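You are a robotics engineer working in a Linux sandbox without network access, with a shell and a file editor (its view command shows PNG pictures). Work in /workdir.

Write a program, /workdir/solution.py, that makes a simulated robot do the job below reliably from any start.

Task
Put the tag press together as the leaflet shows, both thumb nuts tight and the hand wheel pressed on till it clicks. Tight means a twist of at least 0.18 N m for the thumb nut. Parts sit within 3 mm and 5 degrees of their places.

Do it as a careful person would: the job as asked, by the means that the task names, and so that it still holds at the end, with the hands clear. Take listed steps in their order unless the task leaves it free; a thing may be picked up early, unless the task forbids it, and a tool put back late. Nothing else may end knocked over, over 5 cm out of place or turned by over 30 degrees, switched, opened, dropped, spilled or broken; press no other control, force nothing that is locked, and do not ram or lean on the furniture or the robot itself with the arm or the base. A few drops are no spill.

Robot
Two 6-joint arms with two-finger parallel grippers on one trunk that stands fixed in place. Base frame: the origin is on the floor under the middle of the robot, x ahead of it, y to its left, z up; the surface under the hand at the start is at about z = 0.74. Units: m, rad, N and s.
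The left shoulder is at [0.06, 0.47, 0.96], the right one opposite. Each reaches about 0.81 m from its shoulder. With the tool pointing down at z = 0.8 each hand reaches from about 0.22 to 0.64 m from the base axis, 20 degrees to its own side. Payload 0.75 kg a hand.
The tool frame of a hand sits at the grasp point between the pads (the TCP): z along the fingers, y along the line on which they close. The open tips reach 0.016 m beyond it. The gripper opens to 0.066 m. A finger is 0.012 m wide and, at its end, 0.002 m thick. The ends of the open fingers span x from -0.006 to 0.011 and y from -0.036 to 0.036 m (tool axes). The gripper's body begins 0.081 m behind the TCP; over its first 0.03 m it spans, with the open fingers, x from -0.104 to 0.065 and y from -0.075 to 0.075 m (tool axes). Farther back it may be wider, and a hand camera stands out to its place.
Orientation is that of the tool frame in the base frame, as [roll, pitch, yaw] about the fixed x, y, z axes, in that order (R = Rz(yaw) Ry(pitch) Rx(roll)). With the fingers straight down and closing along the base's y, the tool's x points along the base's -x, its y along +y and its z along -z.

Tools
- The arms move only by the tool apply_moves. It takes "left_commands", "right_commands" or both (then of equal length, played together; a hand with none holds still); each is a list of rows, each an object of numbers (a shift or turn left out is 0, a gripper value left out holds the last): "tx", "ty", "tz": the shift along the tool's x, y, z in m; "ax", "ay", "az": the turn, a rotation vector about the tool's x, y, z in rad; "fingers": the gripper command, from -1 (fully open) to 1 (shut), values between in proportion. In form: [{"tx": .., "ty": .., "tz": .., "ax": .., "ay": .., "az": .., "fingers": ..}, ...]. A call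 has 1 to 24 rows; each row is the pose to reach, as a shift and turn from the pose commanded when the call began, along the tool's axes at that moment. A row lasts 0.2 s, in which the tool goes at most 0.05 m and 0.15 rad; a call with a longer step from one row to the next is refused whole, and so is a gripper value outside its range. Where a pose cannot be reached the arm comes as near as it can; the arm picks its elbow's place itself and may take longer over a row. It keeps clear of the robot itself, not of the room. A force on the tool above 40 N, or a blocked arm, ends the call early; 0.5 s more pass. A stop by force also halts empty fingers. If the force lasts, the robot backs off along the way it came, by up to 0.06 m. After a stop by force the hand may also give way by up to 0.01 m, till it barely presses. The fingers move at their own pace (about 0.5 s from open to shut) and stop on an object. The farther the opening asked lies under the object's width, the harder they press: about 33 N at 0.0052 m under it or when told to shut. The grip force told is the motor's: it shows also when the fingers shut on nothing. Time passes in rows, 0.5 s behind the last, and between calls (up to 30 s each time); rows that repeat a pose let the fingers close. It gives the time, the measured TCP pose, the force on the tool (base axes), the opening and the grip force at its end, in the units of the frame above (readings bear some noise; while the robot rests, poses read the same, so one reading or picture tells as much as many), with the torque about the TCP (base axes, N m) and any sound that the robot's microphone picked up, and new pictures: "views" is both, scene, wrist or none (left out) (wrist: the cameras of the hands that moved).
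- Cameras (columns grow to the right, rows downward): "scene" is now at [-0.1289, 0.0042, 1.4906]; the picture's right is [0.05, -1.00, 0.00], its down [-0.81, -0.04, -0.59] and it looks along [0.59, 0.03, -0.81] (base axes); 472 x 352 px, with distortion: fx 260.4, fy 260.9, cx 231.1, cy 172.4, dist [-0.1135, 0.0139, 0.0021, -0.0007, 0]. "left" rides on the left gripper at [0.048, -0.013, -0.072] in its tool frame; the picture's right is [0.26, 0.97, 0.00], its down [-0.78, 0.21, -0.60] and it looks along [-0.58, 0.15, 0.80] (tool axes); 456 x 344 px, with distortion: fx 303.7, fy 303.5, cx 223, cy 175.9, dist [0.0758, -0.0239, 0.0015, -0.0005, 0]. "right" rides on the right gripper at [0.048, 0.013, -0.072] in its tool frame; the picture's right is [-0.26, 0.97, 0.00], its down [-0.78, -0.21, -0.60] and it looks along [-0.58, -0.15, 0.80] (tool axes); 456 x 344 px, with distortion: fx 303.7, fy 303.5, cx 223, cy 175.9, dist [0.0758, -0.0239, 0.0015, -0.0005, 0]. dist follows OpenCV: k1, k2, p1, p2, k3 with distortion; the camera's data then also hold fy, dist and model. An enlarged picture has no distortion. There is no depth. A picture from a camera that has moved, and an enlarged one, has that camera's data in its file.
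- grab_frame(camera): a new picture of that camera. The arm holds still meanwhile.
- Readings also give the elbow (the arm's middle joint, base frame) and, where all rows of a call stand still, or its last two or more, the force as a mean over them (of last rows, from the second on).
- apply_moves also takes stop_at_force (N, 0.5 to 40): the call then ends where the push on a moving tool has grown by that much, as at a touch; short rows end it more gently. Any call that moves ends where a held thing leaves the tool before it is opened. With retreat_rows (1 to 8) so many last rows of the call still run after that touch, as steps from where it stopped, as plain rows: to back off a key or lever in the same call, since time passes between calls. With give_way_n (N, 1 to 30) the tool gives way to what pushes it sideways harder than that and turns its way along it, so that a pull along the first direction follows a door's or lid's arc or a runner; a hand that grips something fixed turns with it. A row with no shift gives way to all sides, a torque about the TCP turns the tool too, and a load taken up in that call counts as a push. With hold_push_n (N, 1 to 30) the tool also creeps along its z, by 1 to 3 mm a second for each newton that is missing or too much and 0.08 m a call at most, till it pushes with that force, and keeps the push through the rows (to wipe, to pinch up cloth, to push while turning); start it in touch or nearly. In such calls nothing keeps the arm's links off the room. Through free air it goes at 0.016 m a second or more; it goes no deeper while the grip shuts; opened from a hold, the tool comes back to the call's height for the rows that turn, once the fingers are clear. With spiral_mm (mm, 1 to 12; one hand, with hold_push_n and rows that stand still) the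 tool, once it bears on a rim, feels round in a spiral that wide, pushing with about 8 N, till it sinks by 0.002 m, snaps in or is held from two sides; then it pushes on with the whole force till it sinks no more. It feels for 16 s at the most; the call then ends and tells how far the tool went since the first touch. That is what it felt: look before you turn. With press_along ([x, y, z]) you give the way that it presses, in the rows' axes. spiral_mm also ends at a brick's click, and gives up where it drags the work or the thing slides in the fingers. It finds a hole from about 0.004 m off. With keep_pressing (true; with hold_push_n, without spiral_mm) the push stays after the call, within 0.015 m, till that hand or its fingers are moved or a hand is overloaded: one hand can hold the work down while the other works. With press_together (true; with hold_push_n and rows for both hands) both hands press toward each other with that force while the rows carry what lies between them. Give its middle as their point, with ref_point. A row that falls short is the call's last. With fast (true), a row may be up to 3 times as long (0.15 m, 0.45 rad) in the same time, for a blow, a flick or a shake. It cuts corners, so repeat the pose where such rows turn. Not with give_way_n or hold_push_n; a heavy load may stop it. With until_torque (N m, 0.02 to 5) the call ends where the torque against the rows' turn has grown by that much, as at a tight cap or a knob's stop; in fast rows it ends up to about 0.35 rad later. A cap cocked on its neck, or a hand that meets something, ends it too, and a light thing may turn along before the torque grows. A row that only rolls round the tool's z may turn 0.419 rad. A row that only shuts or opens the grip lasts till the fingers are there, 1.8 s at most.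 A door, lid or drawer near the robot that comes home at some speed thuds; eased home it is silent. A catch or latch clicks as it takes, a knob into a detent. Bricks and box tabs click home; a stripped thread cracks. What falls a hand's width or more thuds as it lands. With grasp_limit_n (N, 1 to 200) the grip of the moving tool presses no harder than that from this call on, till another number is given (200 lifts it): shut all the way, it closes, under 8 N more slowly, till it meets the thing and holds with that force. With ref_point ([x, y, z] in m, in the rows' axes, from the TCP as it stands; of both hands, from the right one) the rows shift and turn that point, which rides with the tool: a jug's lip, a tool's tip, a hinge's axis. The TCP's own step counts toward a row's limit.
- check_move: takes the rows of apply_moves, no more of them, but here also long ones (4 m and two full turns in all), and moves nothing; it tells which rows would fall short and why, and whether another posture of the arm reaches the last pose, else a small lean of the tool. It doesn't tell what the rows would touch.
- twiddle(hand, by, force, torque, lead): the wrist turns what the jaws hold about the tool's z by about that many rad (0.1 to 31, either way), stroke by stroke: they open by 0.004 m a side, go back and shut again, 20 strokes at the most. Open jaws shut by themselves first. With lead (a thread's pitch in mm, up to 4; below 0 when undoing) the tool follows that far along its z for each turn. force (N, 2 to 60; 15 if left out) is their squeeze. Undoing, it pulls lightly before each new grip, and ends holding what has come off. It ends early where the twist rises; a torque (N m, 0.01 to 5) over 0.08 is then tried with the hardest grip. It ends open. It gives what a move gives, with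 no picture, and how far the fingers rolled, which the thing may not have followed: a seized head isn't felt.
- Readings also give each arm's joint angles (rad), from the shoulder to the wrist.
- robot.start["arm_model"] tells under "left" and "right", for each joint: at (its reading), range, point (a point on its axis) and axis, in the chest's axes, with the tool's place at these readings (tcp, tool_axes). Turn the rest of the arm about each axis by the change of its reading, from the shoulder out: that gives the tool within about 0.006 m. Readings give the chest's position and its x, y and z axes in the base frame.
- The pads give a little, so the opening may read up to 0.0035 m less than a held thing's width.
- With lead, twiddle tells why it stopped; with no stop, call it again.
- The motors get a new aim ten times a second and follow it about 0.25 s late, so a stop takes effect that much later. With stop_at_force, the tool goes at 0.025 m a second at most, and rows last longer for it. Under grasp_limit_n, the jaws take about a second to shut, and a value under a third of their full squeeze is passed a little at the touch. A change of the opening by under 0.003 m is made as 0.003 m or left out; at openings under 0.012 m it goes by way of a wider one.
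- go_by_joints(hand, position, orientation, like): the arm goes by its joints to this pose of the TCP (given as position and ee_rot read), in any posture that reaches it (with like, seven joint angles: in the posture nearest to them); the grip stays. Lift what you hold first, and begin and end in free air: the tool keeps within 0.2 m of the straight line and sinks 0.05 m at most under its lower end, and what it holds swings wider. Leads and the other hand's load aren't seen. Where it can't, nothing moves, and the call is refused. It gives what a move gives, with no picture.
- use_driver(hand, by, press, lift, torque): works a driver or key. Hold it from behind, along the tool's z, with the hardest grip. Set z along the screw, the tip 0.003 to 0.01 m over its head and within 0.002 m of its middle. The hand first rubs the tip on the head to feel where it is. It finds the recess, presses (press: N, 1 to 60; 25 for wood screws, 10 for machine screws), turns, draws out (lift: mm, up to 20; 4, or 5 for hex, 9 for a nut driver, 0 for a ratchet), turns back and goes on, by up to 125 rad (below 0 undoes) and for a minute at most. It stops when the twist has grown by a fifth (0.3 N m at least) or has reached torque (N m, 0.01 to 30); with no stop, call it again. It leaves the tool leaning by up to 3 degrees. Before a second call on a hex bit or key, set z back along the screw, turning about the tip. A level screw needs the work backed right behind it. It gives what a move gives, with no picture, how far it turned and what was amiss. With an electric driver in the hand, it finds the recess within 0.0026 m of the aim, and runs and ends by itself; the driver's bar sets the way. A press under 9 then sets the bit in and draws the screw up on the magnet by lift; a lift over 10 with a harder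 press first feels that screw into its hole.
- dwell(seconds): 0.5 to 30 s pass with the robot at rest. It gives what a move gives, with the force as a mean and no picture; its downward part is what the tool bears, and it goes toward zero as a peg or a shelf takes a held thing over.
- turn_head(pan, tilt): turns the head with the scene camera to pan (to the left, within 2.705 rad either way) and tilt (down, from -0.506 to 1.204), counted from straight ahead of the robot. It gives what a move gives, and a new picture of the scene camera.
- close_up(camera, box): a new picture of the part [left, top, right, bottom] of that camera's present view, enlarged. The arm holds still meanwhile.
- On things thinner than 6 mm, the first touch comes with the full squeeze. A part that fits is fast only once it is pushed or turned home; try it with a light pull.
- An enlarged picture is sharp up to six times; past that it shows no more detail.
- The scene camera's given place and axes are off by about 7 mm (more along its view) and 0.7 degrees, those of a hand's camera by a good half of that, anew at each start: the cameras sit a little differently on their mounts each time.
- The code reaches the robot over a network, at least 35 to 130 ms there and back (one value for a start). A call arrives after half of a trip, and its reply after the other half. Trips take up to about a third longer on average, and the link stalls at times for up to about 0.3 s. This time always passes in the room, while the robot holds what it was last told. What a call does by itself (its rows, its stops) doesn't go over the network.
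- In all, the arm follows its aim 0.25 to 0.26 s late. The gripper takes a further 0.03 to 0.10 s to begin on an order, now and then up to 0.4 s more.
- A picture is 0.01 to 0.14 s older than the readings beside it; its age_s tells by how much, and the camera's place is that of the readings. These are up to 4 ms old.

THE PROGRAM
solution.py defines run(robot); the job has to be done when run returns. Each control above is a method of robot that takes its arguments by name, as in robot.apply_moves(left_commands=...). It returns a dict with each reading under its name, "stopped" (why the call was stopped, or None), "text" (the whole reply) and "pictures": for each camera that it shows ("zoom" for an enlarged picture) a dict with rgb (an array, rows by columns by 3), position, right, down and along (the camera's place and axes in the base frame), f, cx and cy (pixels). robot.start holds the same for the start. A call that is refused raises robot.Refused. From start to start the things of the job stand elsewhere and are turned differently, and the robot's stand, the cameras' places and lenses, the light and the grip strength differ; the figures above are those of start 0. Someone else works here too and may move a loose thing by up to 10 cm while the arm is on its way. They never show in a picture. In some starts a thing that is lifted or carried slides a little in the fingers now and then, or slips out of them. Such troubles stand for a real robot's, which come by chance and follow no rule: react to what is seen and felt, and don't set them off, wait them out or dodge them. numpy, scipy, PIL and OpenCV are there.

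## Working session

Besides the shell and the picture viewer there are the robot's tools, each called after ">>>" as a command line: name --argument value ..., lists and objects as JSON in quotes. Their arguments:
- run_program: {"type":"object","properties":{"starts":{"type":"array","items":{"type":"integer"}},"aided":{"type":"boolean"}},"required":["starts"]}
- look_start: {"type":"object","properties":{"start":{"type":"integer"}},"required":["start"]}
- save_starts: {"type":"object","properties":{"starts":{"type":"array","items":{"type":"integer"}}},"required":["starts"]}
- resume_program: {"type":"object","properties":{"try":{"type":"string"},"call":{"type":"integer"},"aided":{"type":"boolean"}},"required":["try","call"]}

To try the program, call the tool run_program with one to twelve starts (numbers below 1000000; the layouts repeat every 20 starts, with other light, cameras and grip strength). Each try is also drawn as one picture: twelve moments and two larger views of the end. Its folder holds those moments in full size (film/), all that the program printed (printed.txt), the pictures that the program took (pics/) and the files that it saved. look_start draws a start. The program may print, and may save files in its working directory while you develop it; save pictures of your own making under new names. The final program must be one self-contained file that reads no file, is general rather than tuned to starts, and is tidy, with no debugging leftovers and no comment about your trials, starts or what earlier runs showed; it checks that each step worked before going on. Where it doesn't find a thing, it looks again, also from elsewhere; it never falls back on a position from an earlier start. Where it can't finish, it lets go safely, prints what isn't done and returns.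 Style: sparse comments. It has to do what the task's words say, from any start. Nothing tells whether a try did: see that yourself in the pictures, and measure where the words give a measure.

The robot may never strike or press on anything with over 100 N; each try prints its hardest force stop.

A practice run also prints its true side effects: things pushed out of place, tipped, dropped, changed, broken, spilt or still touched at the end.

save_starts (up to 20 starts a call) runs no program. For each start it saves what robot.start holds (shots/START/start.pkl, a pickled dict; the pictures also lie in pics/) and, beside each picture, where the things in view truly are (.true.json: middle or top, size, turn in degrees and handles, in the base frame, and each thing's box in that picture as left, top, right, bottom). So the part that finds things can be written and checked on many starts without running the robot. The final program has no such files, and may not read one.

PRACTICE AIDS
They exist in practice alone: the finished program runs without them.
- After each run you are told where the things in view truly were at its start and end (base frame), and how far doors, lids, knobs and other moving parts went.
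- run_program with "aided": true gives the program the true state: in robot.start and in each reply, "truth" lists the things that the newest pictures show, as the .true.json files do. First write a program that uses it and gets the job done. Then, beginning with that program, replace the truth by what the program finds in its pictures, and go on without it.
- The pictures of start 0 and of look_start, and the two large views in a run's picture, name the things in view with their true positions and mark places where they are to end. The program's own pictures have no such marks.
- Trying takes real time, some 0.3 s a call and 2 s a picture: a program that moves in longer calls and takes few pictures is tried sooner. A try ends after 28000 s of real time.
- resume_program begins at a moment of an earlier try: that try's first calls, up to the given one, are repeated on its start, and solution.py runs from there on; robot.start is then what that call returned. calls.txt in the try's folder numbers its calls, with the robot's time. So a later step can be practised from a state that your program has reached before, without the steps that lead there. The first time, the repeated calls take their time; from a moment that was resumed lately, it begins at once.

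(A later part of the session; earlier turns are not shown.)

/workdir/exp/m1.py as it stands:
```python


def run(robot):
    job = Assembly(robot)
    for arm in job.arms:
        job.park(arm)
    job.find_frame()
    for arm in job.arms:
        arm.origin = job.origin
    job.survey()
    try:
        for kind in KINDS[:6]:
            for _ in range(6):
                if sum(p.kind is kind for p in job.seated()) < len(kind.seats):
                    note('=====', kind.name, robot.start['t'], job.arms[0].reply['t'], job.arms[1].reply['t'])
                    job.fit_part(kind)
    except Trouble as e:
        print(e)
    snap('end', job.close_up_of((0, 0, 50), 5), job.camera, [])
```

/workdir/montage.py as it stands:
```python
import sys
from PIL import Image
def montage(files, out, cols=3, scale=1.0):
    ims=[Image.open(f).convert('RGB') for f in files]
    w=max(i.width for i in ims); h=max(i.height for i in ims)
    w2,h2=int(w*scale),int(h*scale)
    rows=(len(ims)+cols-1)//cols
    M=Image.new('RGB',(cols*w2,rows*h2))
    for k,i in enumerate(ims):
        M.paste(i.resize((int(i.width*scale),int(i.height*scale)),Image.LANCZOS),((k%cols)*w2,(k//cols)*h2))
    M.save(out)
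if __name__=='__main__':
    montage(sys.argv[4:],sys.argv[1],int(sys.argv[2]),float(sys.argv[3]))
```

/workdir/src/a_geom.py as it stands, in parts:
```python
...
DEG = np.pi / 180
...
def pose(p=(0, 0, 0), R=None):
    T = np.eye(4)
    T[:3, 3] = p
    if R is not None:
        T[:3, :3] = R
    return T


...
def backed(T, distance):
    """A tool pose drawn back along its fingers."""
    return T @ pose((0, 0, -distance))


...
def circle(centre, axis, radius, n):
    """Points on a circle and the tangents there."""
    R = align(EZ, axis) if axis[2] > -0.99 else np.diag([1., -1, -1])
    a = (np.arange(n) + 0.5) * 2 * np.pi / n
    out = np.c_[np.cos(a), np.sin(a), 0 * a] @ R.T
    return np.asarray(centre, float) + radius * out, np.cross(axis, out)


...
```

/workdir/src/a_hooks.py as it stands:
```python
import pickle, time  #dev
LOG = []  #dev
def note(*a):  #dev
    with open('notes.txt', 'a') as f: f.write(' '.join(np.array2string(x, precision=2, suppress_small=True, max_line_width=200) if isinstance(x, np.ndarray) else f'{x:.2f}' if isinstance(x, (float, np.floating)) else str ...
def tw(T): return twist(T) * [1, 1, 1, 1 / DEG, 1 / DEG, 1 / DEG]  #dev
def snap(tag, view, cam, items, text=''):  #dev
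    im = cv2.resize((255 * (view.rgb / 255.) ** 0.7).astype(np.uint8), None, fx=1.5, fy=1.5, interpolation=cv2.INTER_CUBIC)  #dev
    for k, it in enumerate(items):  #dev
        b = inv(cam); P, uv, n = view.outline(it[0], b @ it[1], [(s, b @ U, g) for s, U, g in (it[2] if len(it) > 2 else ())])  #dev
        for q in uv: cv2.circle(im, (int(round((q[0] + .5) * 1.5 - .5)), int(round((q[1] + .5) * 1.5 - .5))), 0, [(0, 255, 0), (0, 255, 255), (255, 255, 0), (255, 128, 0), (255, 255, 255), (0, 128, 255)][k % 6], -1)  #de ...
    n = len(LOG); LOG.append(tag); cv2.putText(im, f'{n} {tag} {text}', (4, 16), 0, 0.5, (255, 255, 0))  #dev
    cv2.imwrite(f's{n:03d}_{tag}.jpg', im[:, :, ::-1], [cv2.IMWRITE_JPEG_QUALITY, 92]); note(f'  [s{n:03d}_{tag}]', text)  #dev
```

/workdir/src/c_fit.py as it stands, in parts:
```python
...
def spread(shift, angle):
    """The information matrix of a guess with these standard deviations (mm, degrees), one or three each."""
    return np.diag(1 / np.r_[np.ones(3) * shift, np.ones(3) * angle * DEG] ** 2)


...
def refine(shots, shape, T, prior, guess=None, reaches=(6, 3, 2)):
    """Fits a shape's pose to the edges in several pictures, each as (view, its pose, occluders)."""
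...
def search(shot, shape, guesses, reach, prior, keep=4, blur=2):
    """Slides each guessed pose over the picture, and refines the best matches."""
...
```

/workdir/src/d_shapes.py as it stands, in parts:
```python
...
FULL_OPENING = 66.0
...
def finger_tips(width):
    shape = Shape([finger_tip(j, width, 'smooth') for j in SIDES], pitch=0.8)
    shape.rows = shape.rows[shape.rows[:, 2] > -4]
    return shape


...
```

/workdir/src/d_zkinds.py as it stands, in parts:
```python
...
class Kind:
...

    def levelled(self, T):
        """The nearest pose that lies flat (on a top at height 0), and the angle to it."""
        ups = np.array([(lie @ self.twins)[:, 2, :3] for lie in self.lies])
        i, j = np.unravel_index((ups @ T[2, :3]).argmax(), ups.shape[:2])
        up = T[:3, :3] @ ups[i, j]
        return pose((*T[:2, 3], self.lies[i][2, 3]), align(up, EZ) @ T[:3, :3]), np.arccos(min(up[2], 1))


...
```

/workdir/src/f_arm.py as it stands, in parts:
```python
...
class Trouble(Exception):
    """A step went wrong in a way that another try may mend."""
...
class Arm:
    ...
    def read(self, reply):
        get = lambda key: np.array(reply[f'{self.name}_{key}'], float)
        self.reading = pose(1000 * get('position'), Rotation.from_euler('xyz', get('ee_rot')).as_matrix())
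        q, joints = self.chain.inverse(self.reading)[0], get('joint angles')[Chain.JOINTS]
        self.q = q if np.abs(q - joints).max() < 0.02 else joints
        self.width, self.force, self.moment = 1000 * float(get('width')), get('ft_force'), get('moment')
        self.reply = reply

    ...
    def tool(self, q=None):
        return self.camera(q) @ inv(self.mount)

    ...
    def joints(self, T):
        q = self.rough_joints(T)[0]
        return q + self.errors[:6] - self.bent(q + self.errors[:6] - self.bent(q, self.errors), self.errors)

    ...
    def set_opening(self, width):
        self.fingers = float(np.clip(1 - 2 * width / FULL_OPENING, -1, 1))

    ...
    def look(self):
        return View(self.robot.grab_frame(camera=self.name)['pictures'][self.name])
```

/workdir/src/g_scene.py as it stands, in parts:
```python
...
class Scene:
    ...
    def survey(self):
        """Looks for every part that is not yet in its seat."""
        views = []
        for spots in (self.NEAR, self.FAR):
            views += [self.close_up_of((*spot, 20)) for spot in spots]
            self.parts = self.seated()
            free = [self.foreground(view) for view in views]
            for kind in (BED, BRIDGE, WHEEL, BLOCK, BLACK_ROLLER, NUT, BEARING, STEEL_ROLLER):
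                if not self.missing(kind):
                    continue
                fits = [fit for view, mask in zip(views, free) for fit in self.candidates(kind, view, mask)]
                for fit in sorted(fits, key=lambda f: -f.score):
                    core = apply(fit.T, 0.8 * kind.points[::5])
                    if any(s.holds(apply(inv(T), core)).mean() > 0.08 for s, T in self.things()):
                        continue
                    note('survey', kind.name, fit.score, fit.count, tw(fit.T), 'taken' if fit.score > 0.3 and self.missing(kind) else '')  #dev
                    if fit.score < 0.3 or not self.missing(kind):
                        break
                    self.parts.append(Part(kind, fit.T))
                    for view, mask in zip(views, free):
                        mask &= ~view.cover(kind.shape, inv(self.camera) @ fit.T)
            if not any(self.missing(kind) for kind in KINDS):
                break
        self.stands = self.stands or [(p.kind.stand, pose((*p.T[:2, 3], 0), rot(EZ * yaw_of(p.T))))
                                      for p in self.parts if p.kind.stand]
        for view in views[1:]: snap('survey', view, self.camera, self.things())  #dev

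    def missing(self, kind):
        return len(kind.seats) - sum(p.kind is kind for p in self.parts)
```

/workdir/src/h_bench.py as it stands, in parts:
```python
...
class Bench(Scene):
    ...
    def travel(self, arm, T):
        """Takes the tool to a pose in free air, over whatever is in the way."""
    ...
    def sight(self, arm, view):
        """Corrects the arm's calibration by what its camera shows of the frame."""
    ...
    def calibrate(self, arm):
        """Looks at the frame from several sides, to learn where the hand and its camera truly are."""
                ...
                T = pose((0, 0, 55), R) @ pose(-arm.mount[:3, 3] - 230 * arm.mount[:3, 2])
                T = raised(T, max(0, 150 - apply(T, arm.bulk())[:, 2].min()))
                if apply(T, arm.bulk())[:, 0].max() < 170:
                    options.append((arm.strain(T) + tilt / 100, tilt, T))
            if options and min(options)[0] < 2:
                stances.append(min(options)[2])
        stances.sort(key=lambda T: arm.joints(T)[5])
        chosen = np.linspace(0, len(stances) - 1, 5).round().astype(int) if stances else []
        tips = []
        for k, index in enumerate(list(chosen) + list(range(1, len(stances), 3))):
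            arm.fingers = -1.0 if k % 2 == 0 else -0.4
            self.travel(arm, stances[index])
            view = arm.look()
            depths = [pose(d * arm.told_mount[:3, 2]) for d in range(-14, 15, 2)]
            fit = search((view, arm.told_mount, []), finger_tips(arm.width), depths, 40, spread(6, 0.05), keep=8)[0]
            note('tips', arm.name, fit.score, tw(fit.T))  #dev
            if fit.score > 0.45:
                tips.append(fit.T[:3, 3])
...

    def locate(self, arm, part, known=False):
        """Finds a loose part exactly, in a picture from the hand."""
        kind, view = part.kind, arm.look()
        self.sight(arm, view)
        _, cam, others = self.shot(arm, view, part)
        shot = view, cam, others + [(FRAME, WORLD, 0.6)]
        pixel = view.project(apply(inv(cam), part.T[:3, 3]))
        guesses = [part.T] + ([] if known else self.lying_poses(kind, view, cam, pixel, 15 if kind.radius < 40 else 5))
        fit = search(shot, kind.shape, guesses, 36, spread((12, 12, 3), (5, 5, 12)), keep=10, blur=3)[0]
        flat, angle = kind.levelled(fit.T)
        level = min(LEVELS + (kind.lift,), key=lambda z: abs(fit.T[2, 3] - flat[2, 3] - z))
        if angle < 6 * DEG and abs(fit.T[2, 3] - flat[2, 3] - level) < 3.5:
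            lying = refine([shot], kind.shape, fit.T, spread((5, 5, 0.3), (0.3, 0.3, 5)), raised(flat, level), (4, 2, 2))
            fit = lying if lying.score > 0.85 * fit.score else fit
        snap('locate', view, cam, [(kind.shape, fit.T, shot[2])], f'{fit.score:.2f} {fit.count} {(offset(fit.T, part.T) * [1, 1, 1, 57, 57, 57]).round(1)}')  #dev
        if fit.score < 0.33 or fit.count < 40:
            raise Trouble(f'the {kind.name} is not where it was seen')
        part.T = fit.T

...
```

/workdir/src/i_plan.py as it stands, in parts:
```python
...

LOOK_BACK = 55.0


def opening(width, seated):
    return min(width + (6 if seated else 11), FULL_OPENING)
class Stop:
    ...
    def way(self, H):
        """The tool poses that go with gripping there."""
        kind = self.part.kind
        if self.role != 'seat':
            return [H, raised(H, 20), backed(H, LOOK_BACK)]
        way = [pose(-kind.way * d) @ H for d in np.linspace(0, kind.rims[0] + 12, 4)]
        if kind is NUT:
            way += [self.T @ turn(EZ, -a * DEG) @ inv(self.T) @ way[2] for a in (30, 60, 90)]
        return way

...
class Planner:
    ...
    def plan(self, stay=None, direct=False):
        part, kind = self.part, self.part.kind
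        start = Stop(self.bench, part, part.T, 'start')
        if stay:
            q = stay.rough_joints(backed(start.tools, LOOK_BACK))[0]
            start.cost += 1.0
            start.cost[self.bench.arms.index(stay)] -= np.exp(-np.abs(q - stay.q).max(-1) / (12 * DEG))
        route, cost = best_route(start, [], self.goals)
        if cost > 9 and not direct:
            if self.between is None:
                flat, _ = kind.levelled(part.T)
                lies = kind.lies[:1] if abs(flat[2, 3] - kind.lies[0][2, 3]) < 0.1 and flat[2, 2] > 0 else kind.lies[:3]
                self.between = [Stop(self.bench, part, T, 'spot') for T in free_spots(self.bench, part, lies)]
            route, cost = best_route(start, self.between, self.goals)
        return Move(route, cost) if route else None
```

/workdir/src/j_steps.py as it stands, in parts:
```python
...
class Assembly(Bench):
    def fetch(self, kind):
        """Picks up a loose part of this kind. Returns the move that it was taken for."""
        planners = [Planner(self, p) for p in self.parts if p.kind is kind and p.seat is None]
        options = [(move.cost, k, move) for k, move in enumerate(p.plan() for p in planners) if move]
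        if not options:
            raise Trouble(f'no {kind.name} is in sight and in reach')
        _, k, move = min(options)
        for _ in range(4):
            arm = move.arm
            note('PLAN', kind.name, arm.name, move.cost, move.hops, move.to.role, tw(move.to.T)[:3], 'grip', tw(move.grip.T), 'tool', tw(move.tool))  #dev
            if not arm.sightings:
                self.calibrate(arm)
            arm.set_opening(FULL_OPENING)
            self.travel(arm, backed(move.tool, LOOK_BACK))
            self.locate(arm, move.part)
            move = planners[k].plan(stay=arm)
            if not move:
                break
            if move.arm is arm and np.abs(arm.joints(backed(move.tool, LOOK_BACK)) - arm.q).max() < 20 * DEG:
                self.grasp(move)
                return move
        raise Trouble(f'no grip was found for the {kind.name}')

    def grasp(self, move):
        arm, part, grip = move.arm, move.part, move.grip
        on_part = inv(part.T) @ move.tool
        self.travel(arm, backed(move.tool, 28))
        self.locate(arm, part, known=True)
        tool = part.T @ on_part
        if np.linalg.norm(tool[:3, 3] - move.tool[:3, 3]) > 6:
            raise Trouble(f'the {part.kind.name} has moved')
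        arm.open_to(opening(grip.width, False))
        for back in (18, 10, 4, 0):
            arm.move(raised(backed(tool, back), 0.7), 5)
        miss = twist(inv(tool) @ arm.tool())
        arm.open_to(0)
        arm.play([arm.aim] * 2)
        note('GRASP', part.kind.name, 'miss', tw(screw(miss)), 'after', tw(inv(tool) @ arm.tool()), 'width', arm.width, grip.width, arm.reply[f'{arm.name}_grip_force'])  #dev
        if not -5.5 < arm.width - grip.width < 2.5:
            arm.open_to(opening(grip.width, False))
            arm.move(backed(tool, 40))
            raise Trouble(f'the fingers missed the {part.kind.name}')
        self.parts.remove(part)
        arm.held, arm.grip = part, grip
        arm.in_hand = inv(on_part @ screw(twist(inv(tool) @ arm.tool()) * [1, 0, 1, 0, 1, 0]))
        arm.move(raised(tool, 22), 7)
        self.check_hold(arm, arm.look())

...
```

```bash
cd /workdir && cat > show.sh <<'E'
#!/bin/bash
# show.sh run from to [cols] [scale]
d=$(ls -d /workdir/runs/$1* | head -1); f=""
for i in $(seq $2 $3); do f="$f $(ls $d/s$(printf %03d $i)_*.jpg 2>/dev/null)"; done
python3 /workdir/montage.py /workdir/tmp/a.png ${4:-3} ${5:-0.75} $f
E
chmod +x show.sh; grep -v '^survey' runs/011_start4/notes.txt
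```

```text
  [s000_frame] 0.59
  [s001_survey] 
  [s002_survey] 
===== forked bearing 0.00 2.80 6.80
PLAN forked bearing left 2.54 1 seat [ 0.  43.  49.8] grip [  13.59    0.     23.72   -0.   -175.     -0.  ] tool [ -86.92   92.21   49.73    6.71 -176.11   -0.59]
travel left [ 57.71  23.9  182.34 163.58 -28.84  23.04] height 0
tips left 0.52 [ 3.12 -6.24 18.28  0.01 -0.   -0.03]
  [s003_sight] 0.63 946 [13.  -0.2 13.5 -0.5  0.5 -0.1]
travel left [ 22.4   83.33 167.56 155.88  90.     0.  ] height 0
tips left 0.44 [ 4.8   6.23  9.74  0.    0.01 -0.01]
  [s004_sight] 0.59 1057 [-2.9  9.8 -2.6  0.4  0.2  0. ]
travel left [-78.17  36.53 167.56  61.56 169.14   0.  ] height 0
tips left 0.42 [12.19 -0.97 -8.26 -0.02  0.01  0.  ]
  [s005_sight] 0.62 1181 [-3.2 -1.7  0.1  0.2  0.3 -0.1]
travel left [-83.66 -35.   171.62 -30.26 171.59 -12.94] height 0
tips left 0.47 [12.12 -0.87 -8.98 -0.03 -0.    0.04]
  [s006_sight] 0.59 1121 [-1.1 -0.1 -0.  -0.3  0.   0. ]
travel left [   7.38  -45.86  189.01  133.71 -112.2    30.47] height 0
tips left 0.52 [11.87 -1.09 -9.69 -0.01  0.   -0.  ]
  [s007_sight] 0.60 1119 [ 0.1 -0.3  0.6 -0.1  0.1  0.1]
calibrated left [ 0.1  -0.25  0.38 -0.76 -0.7   0.38] [-6.02 -2.66 -2.79] [ 0.09 -0.25 -0.06] [-1.87  4.9  11.17] [-0.3  -0.09 -0.06  0.22  0.18 -0.07 -0.25]
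travel left [ -83.3    91.98  104.61    6.71 -176.11   -0.59] height 100
  [s008_sight] 0.62 370 [-0.6 -0.9  0.5 -0.1  0.1 -0.1]
  [s009_locate] 0.64 123 [-1.  -0.3  0.5 -0.6  1.  -0.3]
travel left [ -85.16   92.2    77.85    6.11 -175.07    0.25] height 0
  [s010_sight] 0.53 263 [ 0.5 -0.  -0.5 -0.5 -0.5  0.2]
  [s011_locate] 0.66 164 [-0.2  0.3  0.3  0.2  0.1 -0.1]
GRASP forked bearing miss [-0.57 -0.6   1.36  0.01 -0.12 -0.16] after [-0.59 -0.6   1.66  0.13 -0.17 -0.16] width 19.20 20.40 32.60
  [s012_hold] 0.60 0.60 184 [-0.1  0.5 -0.4 -0.1 -0.1  0.2]
travel left [ -13.97   43.41  163.6  -179.77   -0.29   -7.8 ] height 140
  [s013_hold] 0.63 0.63 182 [ 0.  -0.1  0.   0.2  0.1  0.2]
  [s014_sight] 0.73 335 [-0.3  0.2 -0.   0.2  0.3 -0.1]
  [s015_hold] 0.64 0.64 182 [-0.   0.  -0.  -0.1 -0.1  0. ]
  [s016_sight] 0.73 318 [ 0.1 -0.1 -0.1 -0.   0.1  0. ]
  over rim 76.20 0 [-0.53  0.92 78.63  0.09  0.31 -0.19]
  pushed [-0.07  0.02 70.11 -0.04  0.08  0.24] [ 1.6 -0.7  2.2]
  down [ 0.48 -0.1   0.72 -0.07  0.07 -0.01] [-1.3  1.9 10.3]
  [s017_hold] 0.48 0.48 183 [ 0.1 -0.  -0.2  0.  -0.   0.1]
  [s018_sight] 0.66 147 [ 0.5  0.2  0.1  0.1 -0.  -0.1]
  home [-0.07 -0.18  0.79 -0.11  0.14 -0.04] [-1.3  1.9 10.3]
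  [s019_sight] 0.65 463 [-0.3  0.  -0.2 -0.   0.   0.1]
  [s020_inspect] 0.69 115 [-0.1  0.5  2.7 -0.4  0.   0. ]
===== forked bearing 0.00 95.40 6.80
PLAN forked bearing left 3.29 1 seat [  0.  -43.   49.8] grip [  16.01    0.     22.02   -0.   -155.     -0.  ] tool [ -85.65  242.86   47.96  -25.64 -152.72   -5.27]
travel left [ -63.29  235.5    97.66  -25.64 -152.72   -5.27] height 140
  [s021_locate] 0.65 94 [ 4.000e-01  8.000e-01  1.000e-01 -1.687e+02  5.780e+01  8.000e-01]
travel left [ -72.64  238.99   67.76  -24.46 -148.11   -7.1 ] height 0
  [s022_locate] 0.66 111 [-0.1 -0.5  0.  -0.4  0.   0.3]
GRASP forked bearing miss [ 0.57  0.32  0.84 -0.04  0.12 -0.  ] after [ 0.66  0.16  1.   -0.03 -0.06  0.  ] width 19.20 20.40 32.60
  [s023_hold] 0.53 0.53 107 [ 0.1  0.2 -1.1  0.7 -0.3  0.5]
travel left [-135.52  151.68   50.02  -32.3   116.78   18.41] height 50
  [s024_hold] 0.57 0.57 111 [-0.3 -0.1  0.1  0.1 -0.7  0.2]
===== forked bearing 0.00 132.70 6.80
PLAN forked bearing left 3.90 1 seat [  0.  -43.   49.8] grip [  17.71    0.     19.61   -0.   -135.     -0.  ] tool [-105.02  169.8    33.71  151.23   40.52  -62.64]
travel left [-71.34 189.25  72.6  151.23  40.52 -62.64] height 75
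  [s025_locate] 0.52 310 [ 7.100e+00  1.700e+00 -1.000e-01 -1.000e-01  3.000e-01 -1.789e+02]
PLAN forked bearing left 4.86 1 seat [  0.  -43.   49.8] grip [ 13.61   0.    23.71 166.3    0.   -68.88] tool [-135.4   149.75   29.51 -150.99  -40.58  -62.53]
travel left [-168.98  130.09   68.37 -150.99  -40.58  -62.53] height 100
  [s026_locate] 0.63 338 [ 3.60e+00  5.00e-01  2.00e-01  0.00e+00 -1.00e-01  1.79e+02]
PLAN forked bearing left 4.89 1 seat [  0.  -43.   49.8] grip [  17.71    0.     19.61   -0.   -135.     -0.  ] tool [-94.31 172.07  33.84 151.13  40.52 -62.6 ]
travel left [-60.67 191.61  72.71 151.13  40.52 -62.6 ] height 100
  [s027_locate] 0.58 325 [ -1.9   0.5  -0.2   0.3   0.2 179.1]
PLAN forked bearing left 4.86 1 seat [  0.  -43.   49.8] grip [ 13.61   0.    23.71 166.3    0.   -68.88] tool [-133.64  150.89   29.58 -151.3   -40.54  -62.32]
travel left [-167.16  131.43   68.61 -151.3   -40.54  -62.32] height 100
  [s028_locate] 0.61 382 [-5.70e+00 -5.10e+00  1.00e-01  2.00e-01  5.00e-01  1.79e+02]
  [s029_end] 
```

```bash
cd /workdir && python3 montage.py tmp/a.png 3 0.75 runs/011_start4/s0{09,12,14,18,20,21,22,23,25}_*.jpg
```

```text
(no output)
```

View /workdir/tmp/a.png

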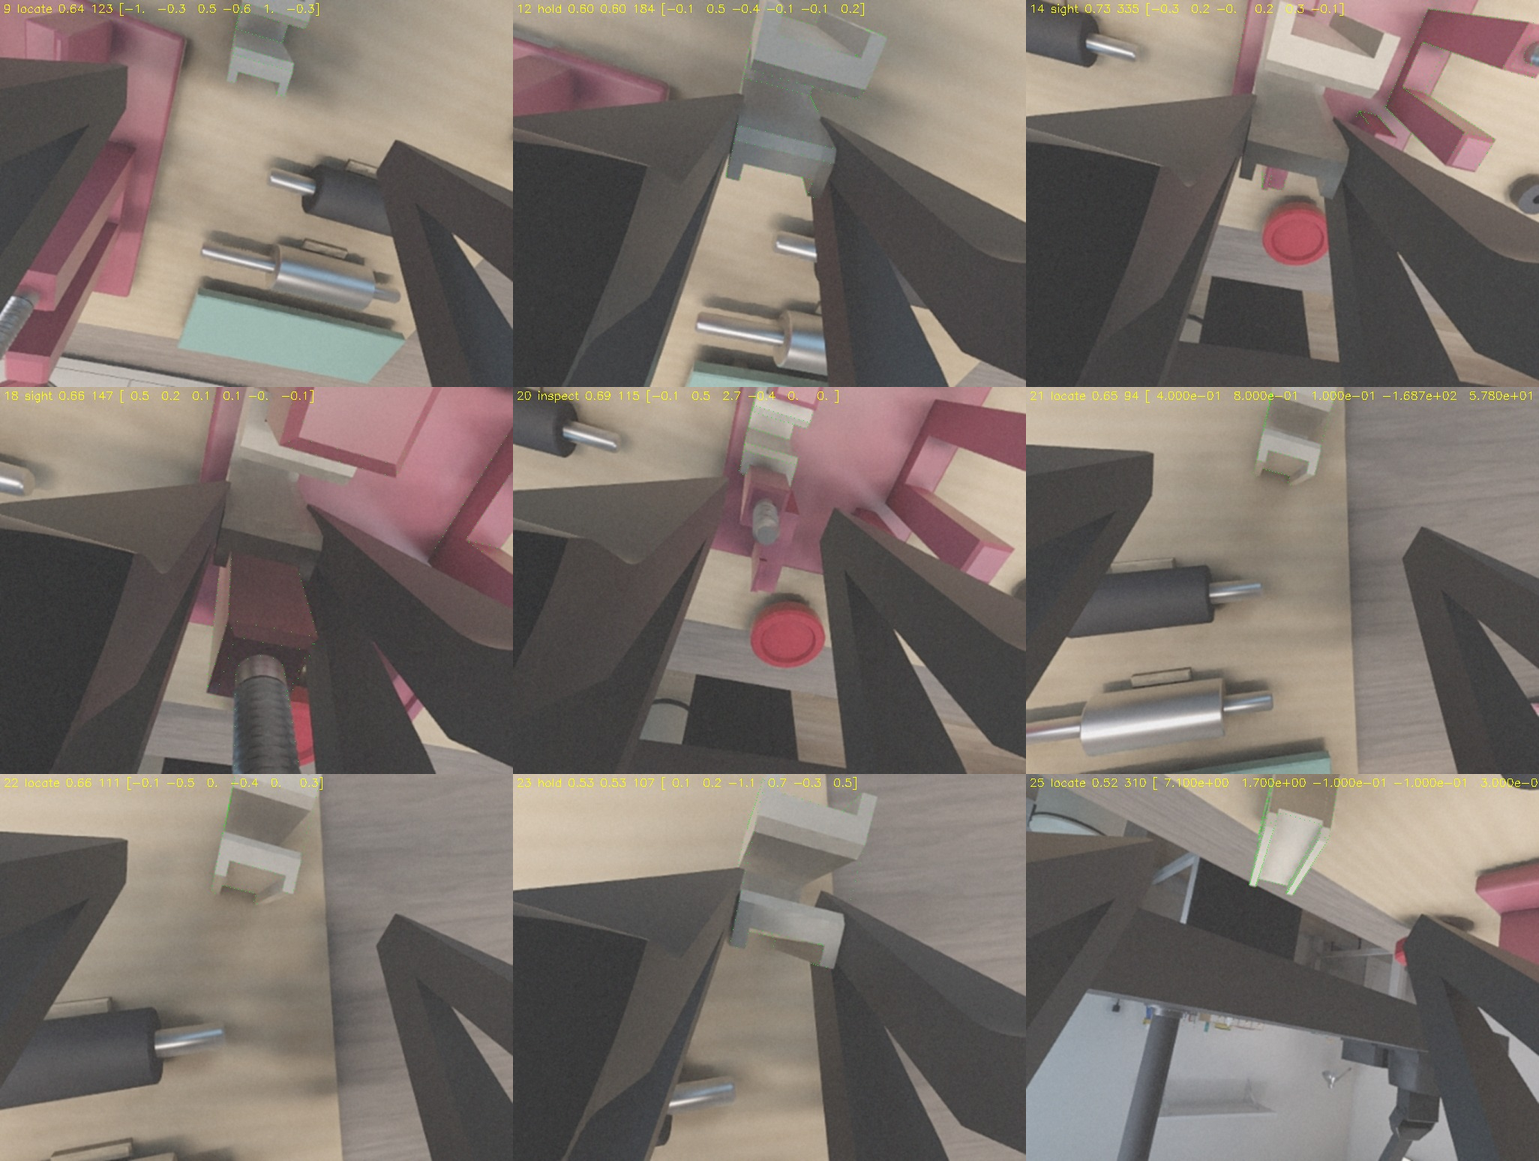

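```bash
cd /workdir && python3 - <<'E'
p='src/i_plan.py'; s=open(p).read()
s=s.replace('''LOOK_BACK = 55.0


def opening''','''def viewing(tool, T):
    """One tool pose or many, drawn back and aside till the camera has a part at T in full view."""
    seen = np.einsum('...ji,...j->...i', tool[..., :3, :3], T[:3, 3] - tool[..., :3, 3])
    view = tool.copy()
    view[..., :3, 3] += tool[..., :3, 0] * (np.clip(seen[..., :1], -25, 25) + 22) - 55 * tool[..., :3, 2]
    return view


def opening''')
s=s.replace("backed(H, LOOK_BACK)","viewing(H, self.T)").replace("backed(start.tools, LOOK_BACK)","viewing(start.tools, part.T)")
open(p,'w').write(s)

p='src/j_steps.py'; s=open(p).read()
old=s[s.index("        for _ in range(4):\n            arm = move.arm"):s.index("    def grasp(self")]
new='''        for looks in range(4):
            arm, part = move.arm, move.part
            note('PLAN', kind.name, arm.name, move.cost, move.hops, move.to.role, tw(move.to.T)[:3], 'grip', tw(move.grip.T), 'tool', tw(move.tool))  #dev
            if not arm.sightings:
                self.calibrate(arm)
            arm.set_opening(FULL_OPENING)
            self.travel(arm, viewing(move.tool, part.T))
            self.locate(arm, part)
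            move = planners[k].plan(stay=arm)
            if not move:
                break
            change = np.abs(arm.joints(viewing(move.tool, part.T)) - arm.q).max()
            if move.arm is arm and (change < 20 * DEG or looks):
                self.grasp(move)
                return move
        raise Trouble(f'no grip was found for the {kind.name}')

'''
s=s.replace(old,new)
open(p,'w').write(s)

p='src/h_bench.py'; s=open(p).read()
old=s[s.index("        tips = []\n"):s.index("    def locate(self")]
new='''        views = []
        for k, index in enumerate(list(chosen) + list(range(1, len(stances), 3))):
            arm.set_opening((FULL_OPENING, 44, 24)[k % 3])
            self.travel(arm, stances[index])
            views.append((arm.look(), finger_tips(arm.width)))
            if self.sight(arm, views[-1][0]) and len(arm.sightings) >= 5:
                break
        if len(arm.sightings) < 3:
            arm.sightings = []
            raise Trouble(f'the {arm.name} hand could not see the frame')
        arm.mount = pose(-self.find_fingers(arm, views)) @ arm.told_mount
        note('calibrated', arm.name, arm.errors[:6] / DEG, arm.errors[6:9], arm.errors[9:12] / DEG, arm.errors[12:15], arm.errors[15:] / DEG)  #dev

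    @staticmethod
    def find_fingers(arm, views):
        """How far the fingertips lie from where the hand's camera expects them."""
        shots = [((view, arm.told_mount, []), tips) for view, tips in views]
        depths = [pose(d * arm.told_mount[:3, 2]) for d in range(-24, 25, 2)]
        guesses = [fit.T for shot, tips in shots for fit in search(shot, tips, depths, 40, spread(6, 0.05), keep=8)[:3]]
        trials = [[refine([shot], tips, T, spread(0.7, 0.05), reaches=(3, 2)) for shot, tips in shots] for T in guesses]
        best = max(trials, key=lambda fits: sum(fit.score for fit in fits))
        info = [fit.info[:3, :3] + 0.1 * np.eye(3) for fit in best]
        for fits in sorted(trials, key=lambda fits: -sum(fit.score for fit in fits))[:6]: note('tips', np.array([f.score for f in fits]), np.mean([f.T[:3, 3] for f in fits], 0), np.std([f.T[:3, 3] for f in fits], 0))  #dev
        for (shot, tips), fit in zip(shots, best): snap('tips', shot[0], shot[1], [(tips, fit.T)], f'{fit.score:.2f}')  #dev
        return np.linalg.solve(sum(info), sum(w @ fit.T[:3, 3] for w, fit in zip(info, best)))

'''
s=s.replace(old,new)
s=s.replace('''        fit = search(shot, kind.shape, guesses, 36, spread((12, 12, 3), (5, 5, 12)), keep=10, blur=3)[0]
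''','''        fit = search(shot, kind.shape, guesses, 36, spread((12, 12, 3), (5, 5, 12)), keep=10, blur=3)[0]
        fit.T = kind.nearest(fit.T, part.T)
''')
s=s.replace("np.abs(fit.T","np.abs(fit.T")
open(p,'w').write(s)
p='src/d_zkinds.py'; s=open(p).read()
s=s.replace('''    def levelled(self, T):''','''    def nearest(self, T, like):
        """The twin of a pose that is turned least against another pose."""
        return T @ self.twins[np.einsum('ij,nji->n', like[:3, :3].T @ T[:3, :3], self.twins[:, :3, :3]).argmax()]

    def levelled(self, T):''')
open(p,'w').write(s)
p='src/a_hooks.py'; s=open(p).read()
s=s.replace("LOG = []  #dev","LOG = []; np.set_printoptions(suppress=True)  #dev")
s=s.replace("cv2.circle(im, (int(round((q[0] + .5) * 1.5 - .5)), int(round((q[1] + .5) * 1.5 - .5))), 0,","cv2.circle(im, (int(round((q[0] + .5) * 1.5 - .5)), int(round((q[1] + .5) * 1.5 - .5))), 1,")
open(p,'w').write(s)
E
./build.sh exp/m1.py
```

```text
(no output)
```

>>> run_program --starts '[4]'

```text
start 4: the program ran to its end; ended at 638 s after 394 calls; force stops 0; side effects: none; picture: runs/012_start4/film.png
truly, at the start (base frame, m): forked bearing middle [0.349, 0.288, 0.772], turned 71.0 degrees; brass pressure block middle [0.522, -0.224, 0.755], turned -96.0 degrees; forked bearing middle [0.349, 0.131, 0.772], turned 94.0 degrees; brass pressure block middle [0.399, -0.225, 0.755], turned 161.0 degrees; black roller middle [0.415, 0.215, 0.76], turned 0.0 degrees; steel roller middle [0.475, 0.204, 0.76], turned 1.0 degrees; press bed plate middle [0.54, 0.222, 0.76], turned 0.0 degrees; press bridge middle [0.538, -0.12, 0.76], turned -90.0 degrees; thumb nut middle [0.464, -0.16, 0.754], turned -47.0 degrees; thumb nut middle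 [0.385, -0.132, 0.754], turned -127.0 degrees; hand wheel middle [0.315, 0.033, 0.76], turned 44.0 degrees; tag press frame middle [0.45, 0.04, 0.807], turned -90.0 degrees; tag press board middle [0.44, 0.04, 0.748], turned -90.0 degrees; tag press leaflet middle [0.727, 0.013, 0.873], turned -93.0 degrees
truly, at the end (base frame, m): forked bearing middle [0.454, -0.007, 0.796], turned -90.0 degrees; brass pressure block middle [0.455, -0.007, 0.835], turned -90.0 degrees; forked bearing middle [0.455, 0.08, 0.796], turned -90.0 degrees; brass pressure block middle [0.454, 0.08, 0.835], turned -91.0 degrees; black roller middle [0.455, 0.036, 0.785], turned 180.0 degrees; steel roller middle [0.455, 0.048, 0.821], turned 0.0 degrees; press bed plate middle [0.454, 0.037, 0.803], turned 89.0 degrees; press bridge middle [0.455, 0.037, 0.85], turned -91.0 degrees; thumb nut middle [0.467, -0.162, 0.754], turned -47.0 degrees; thumb nut middle [0.388, -0.134, 0.754], turned -127.0 degrees; hand wheel middle [0.318, 0.031, 0.76], turned 44.0 degrees; tag press frame middle [0.454, 0.037, 0.807], turned -90.0 degrees; tag press board middle [0.443, 0.038, 0.748], turned -90.0 degrees; tag press leaflet middle [0.727, 0.013, 0.873], turned -93.0 degrees; tea towel middle [0.643, 0.477, 0.762], its own corners [[0.779, 0.491, 0.741], [0.659, 0.539, 0.741], [0.516, 0.393, 0.741], [0.623, 0.53, 0.77]], 20% lying open
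```

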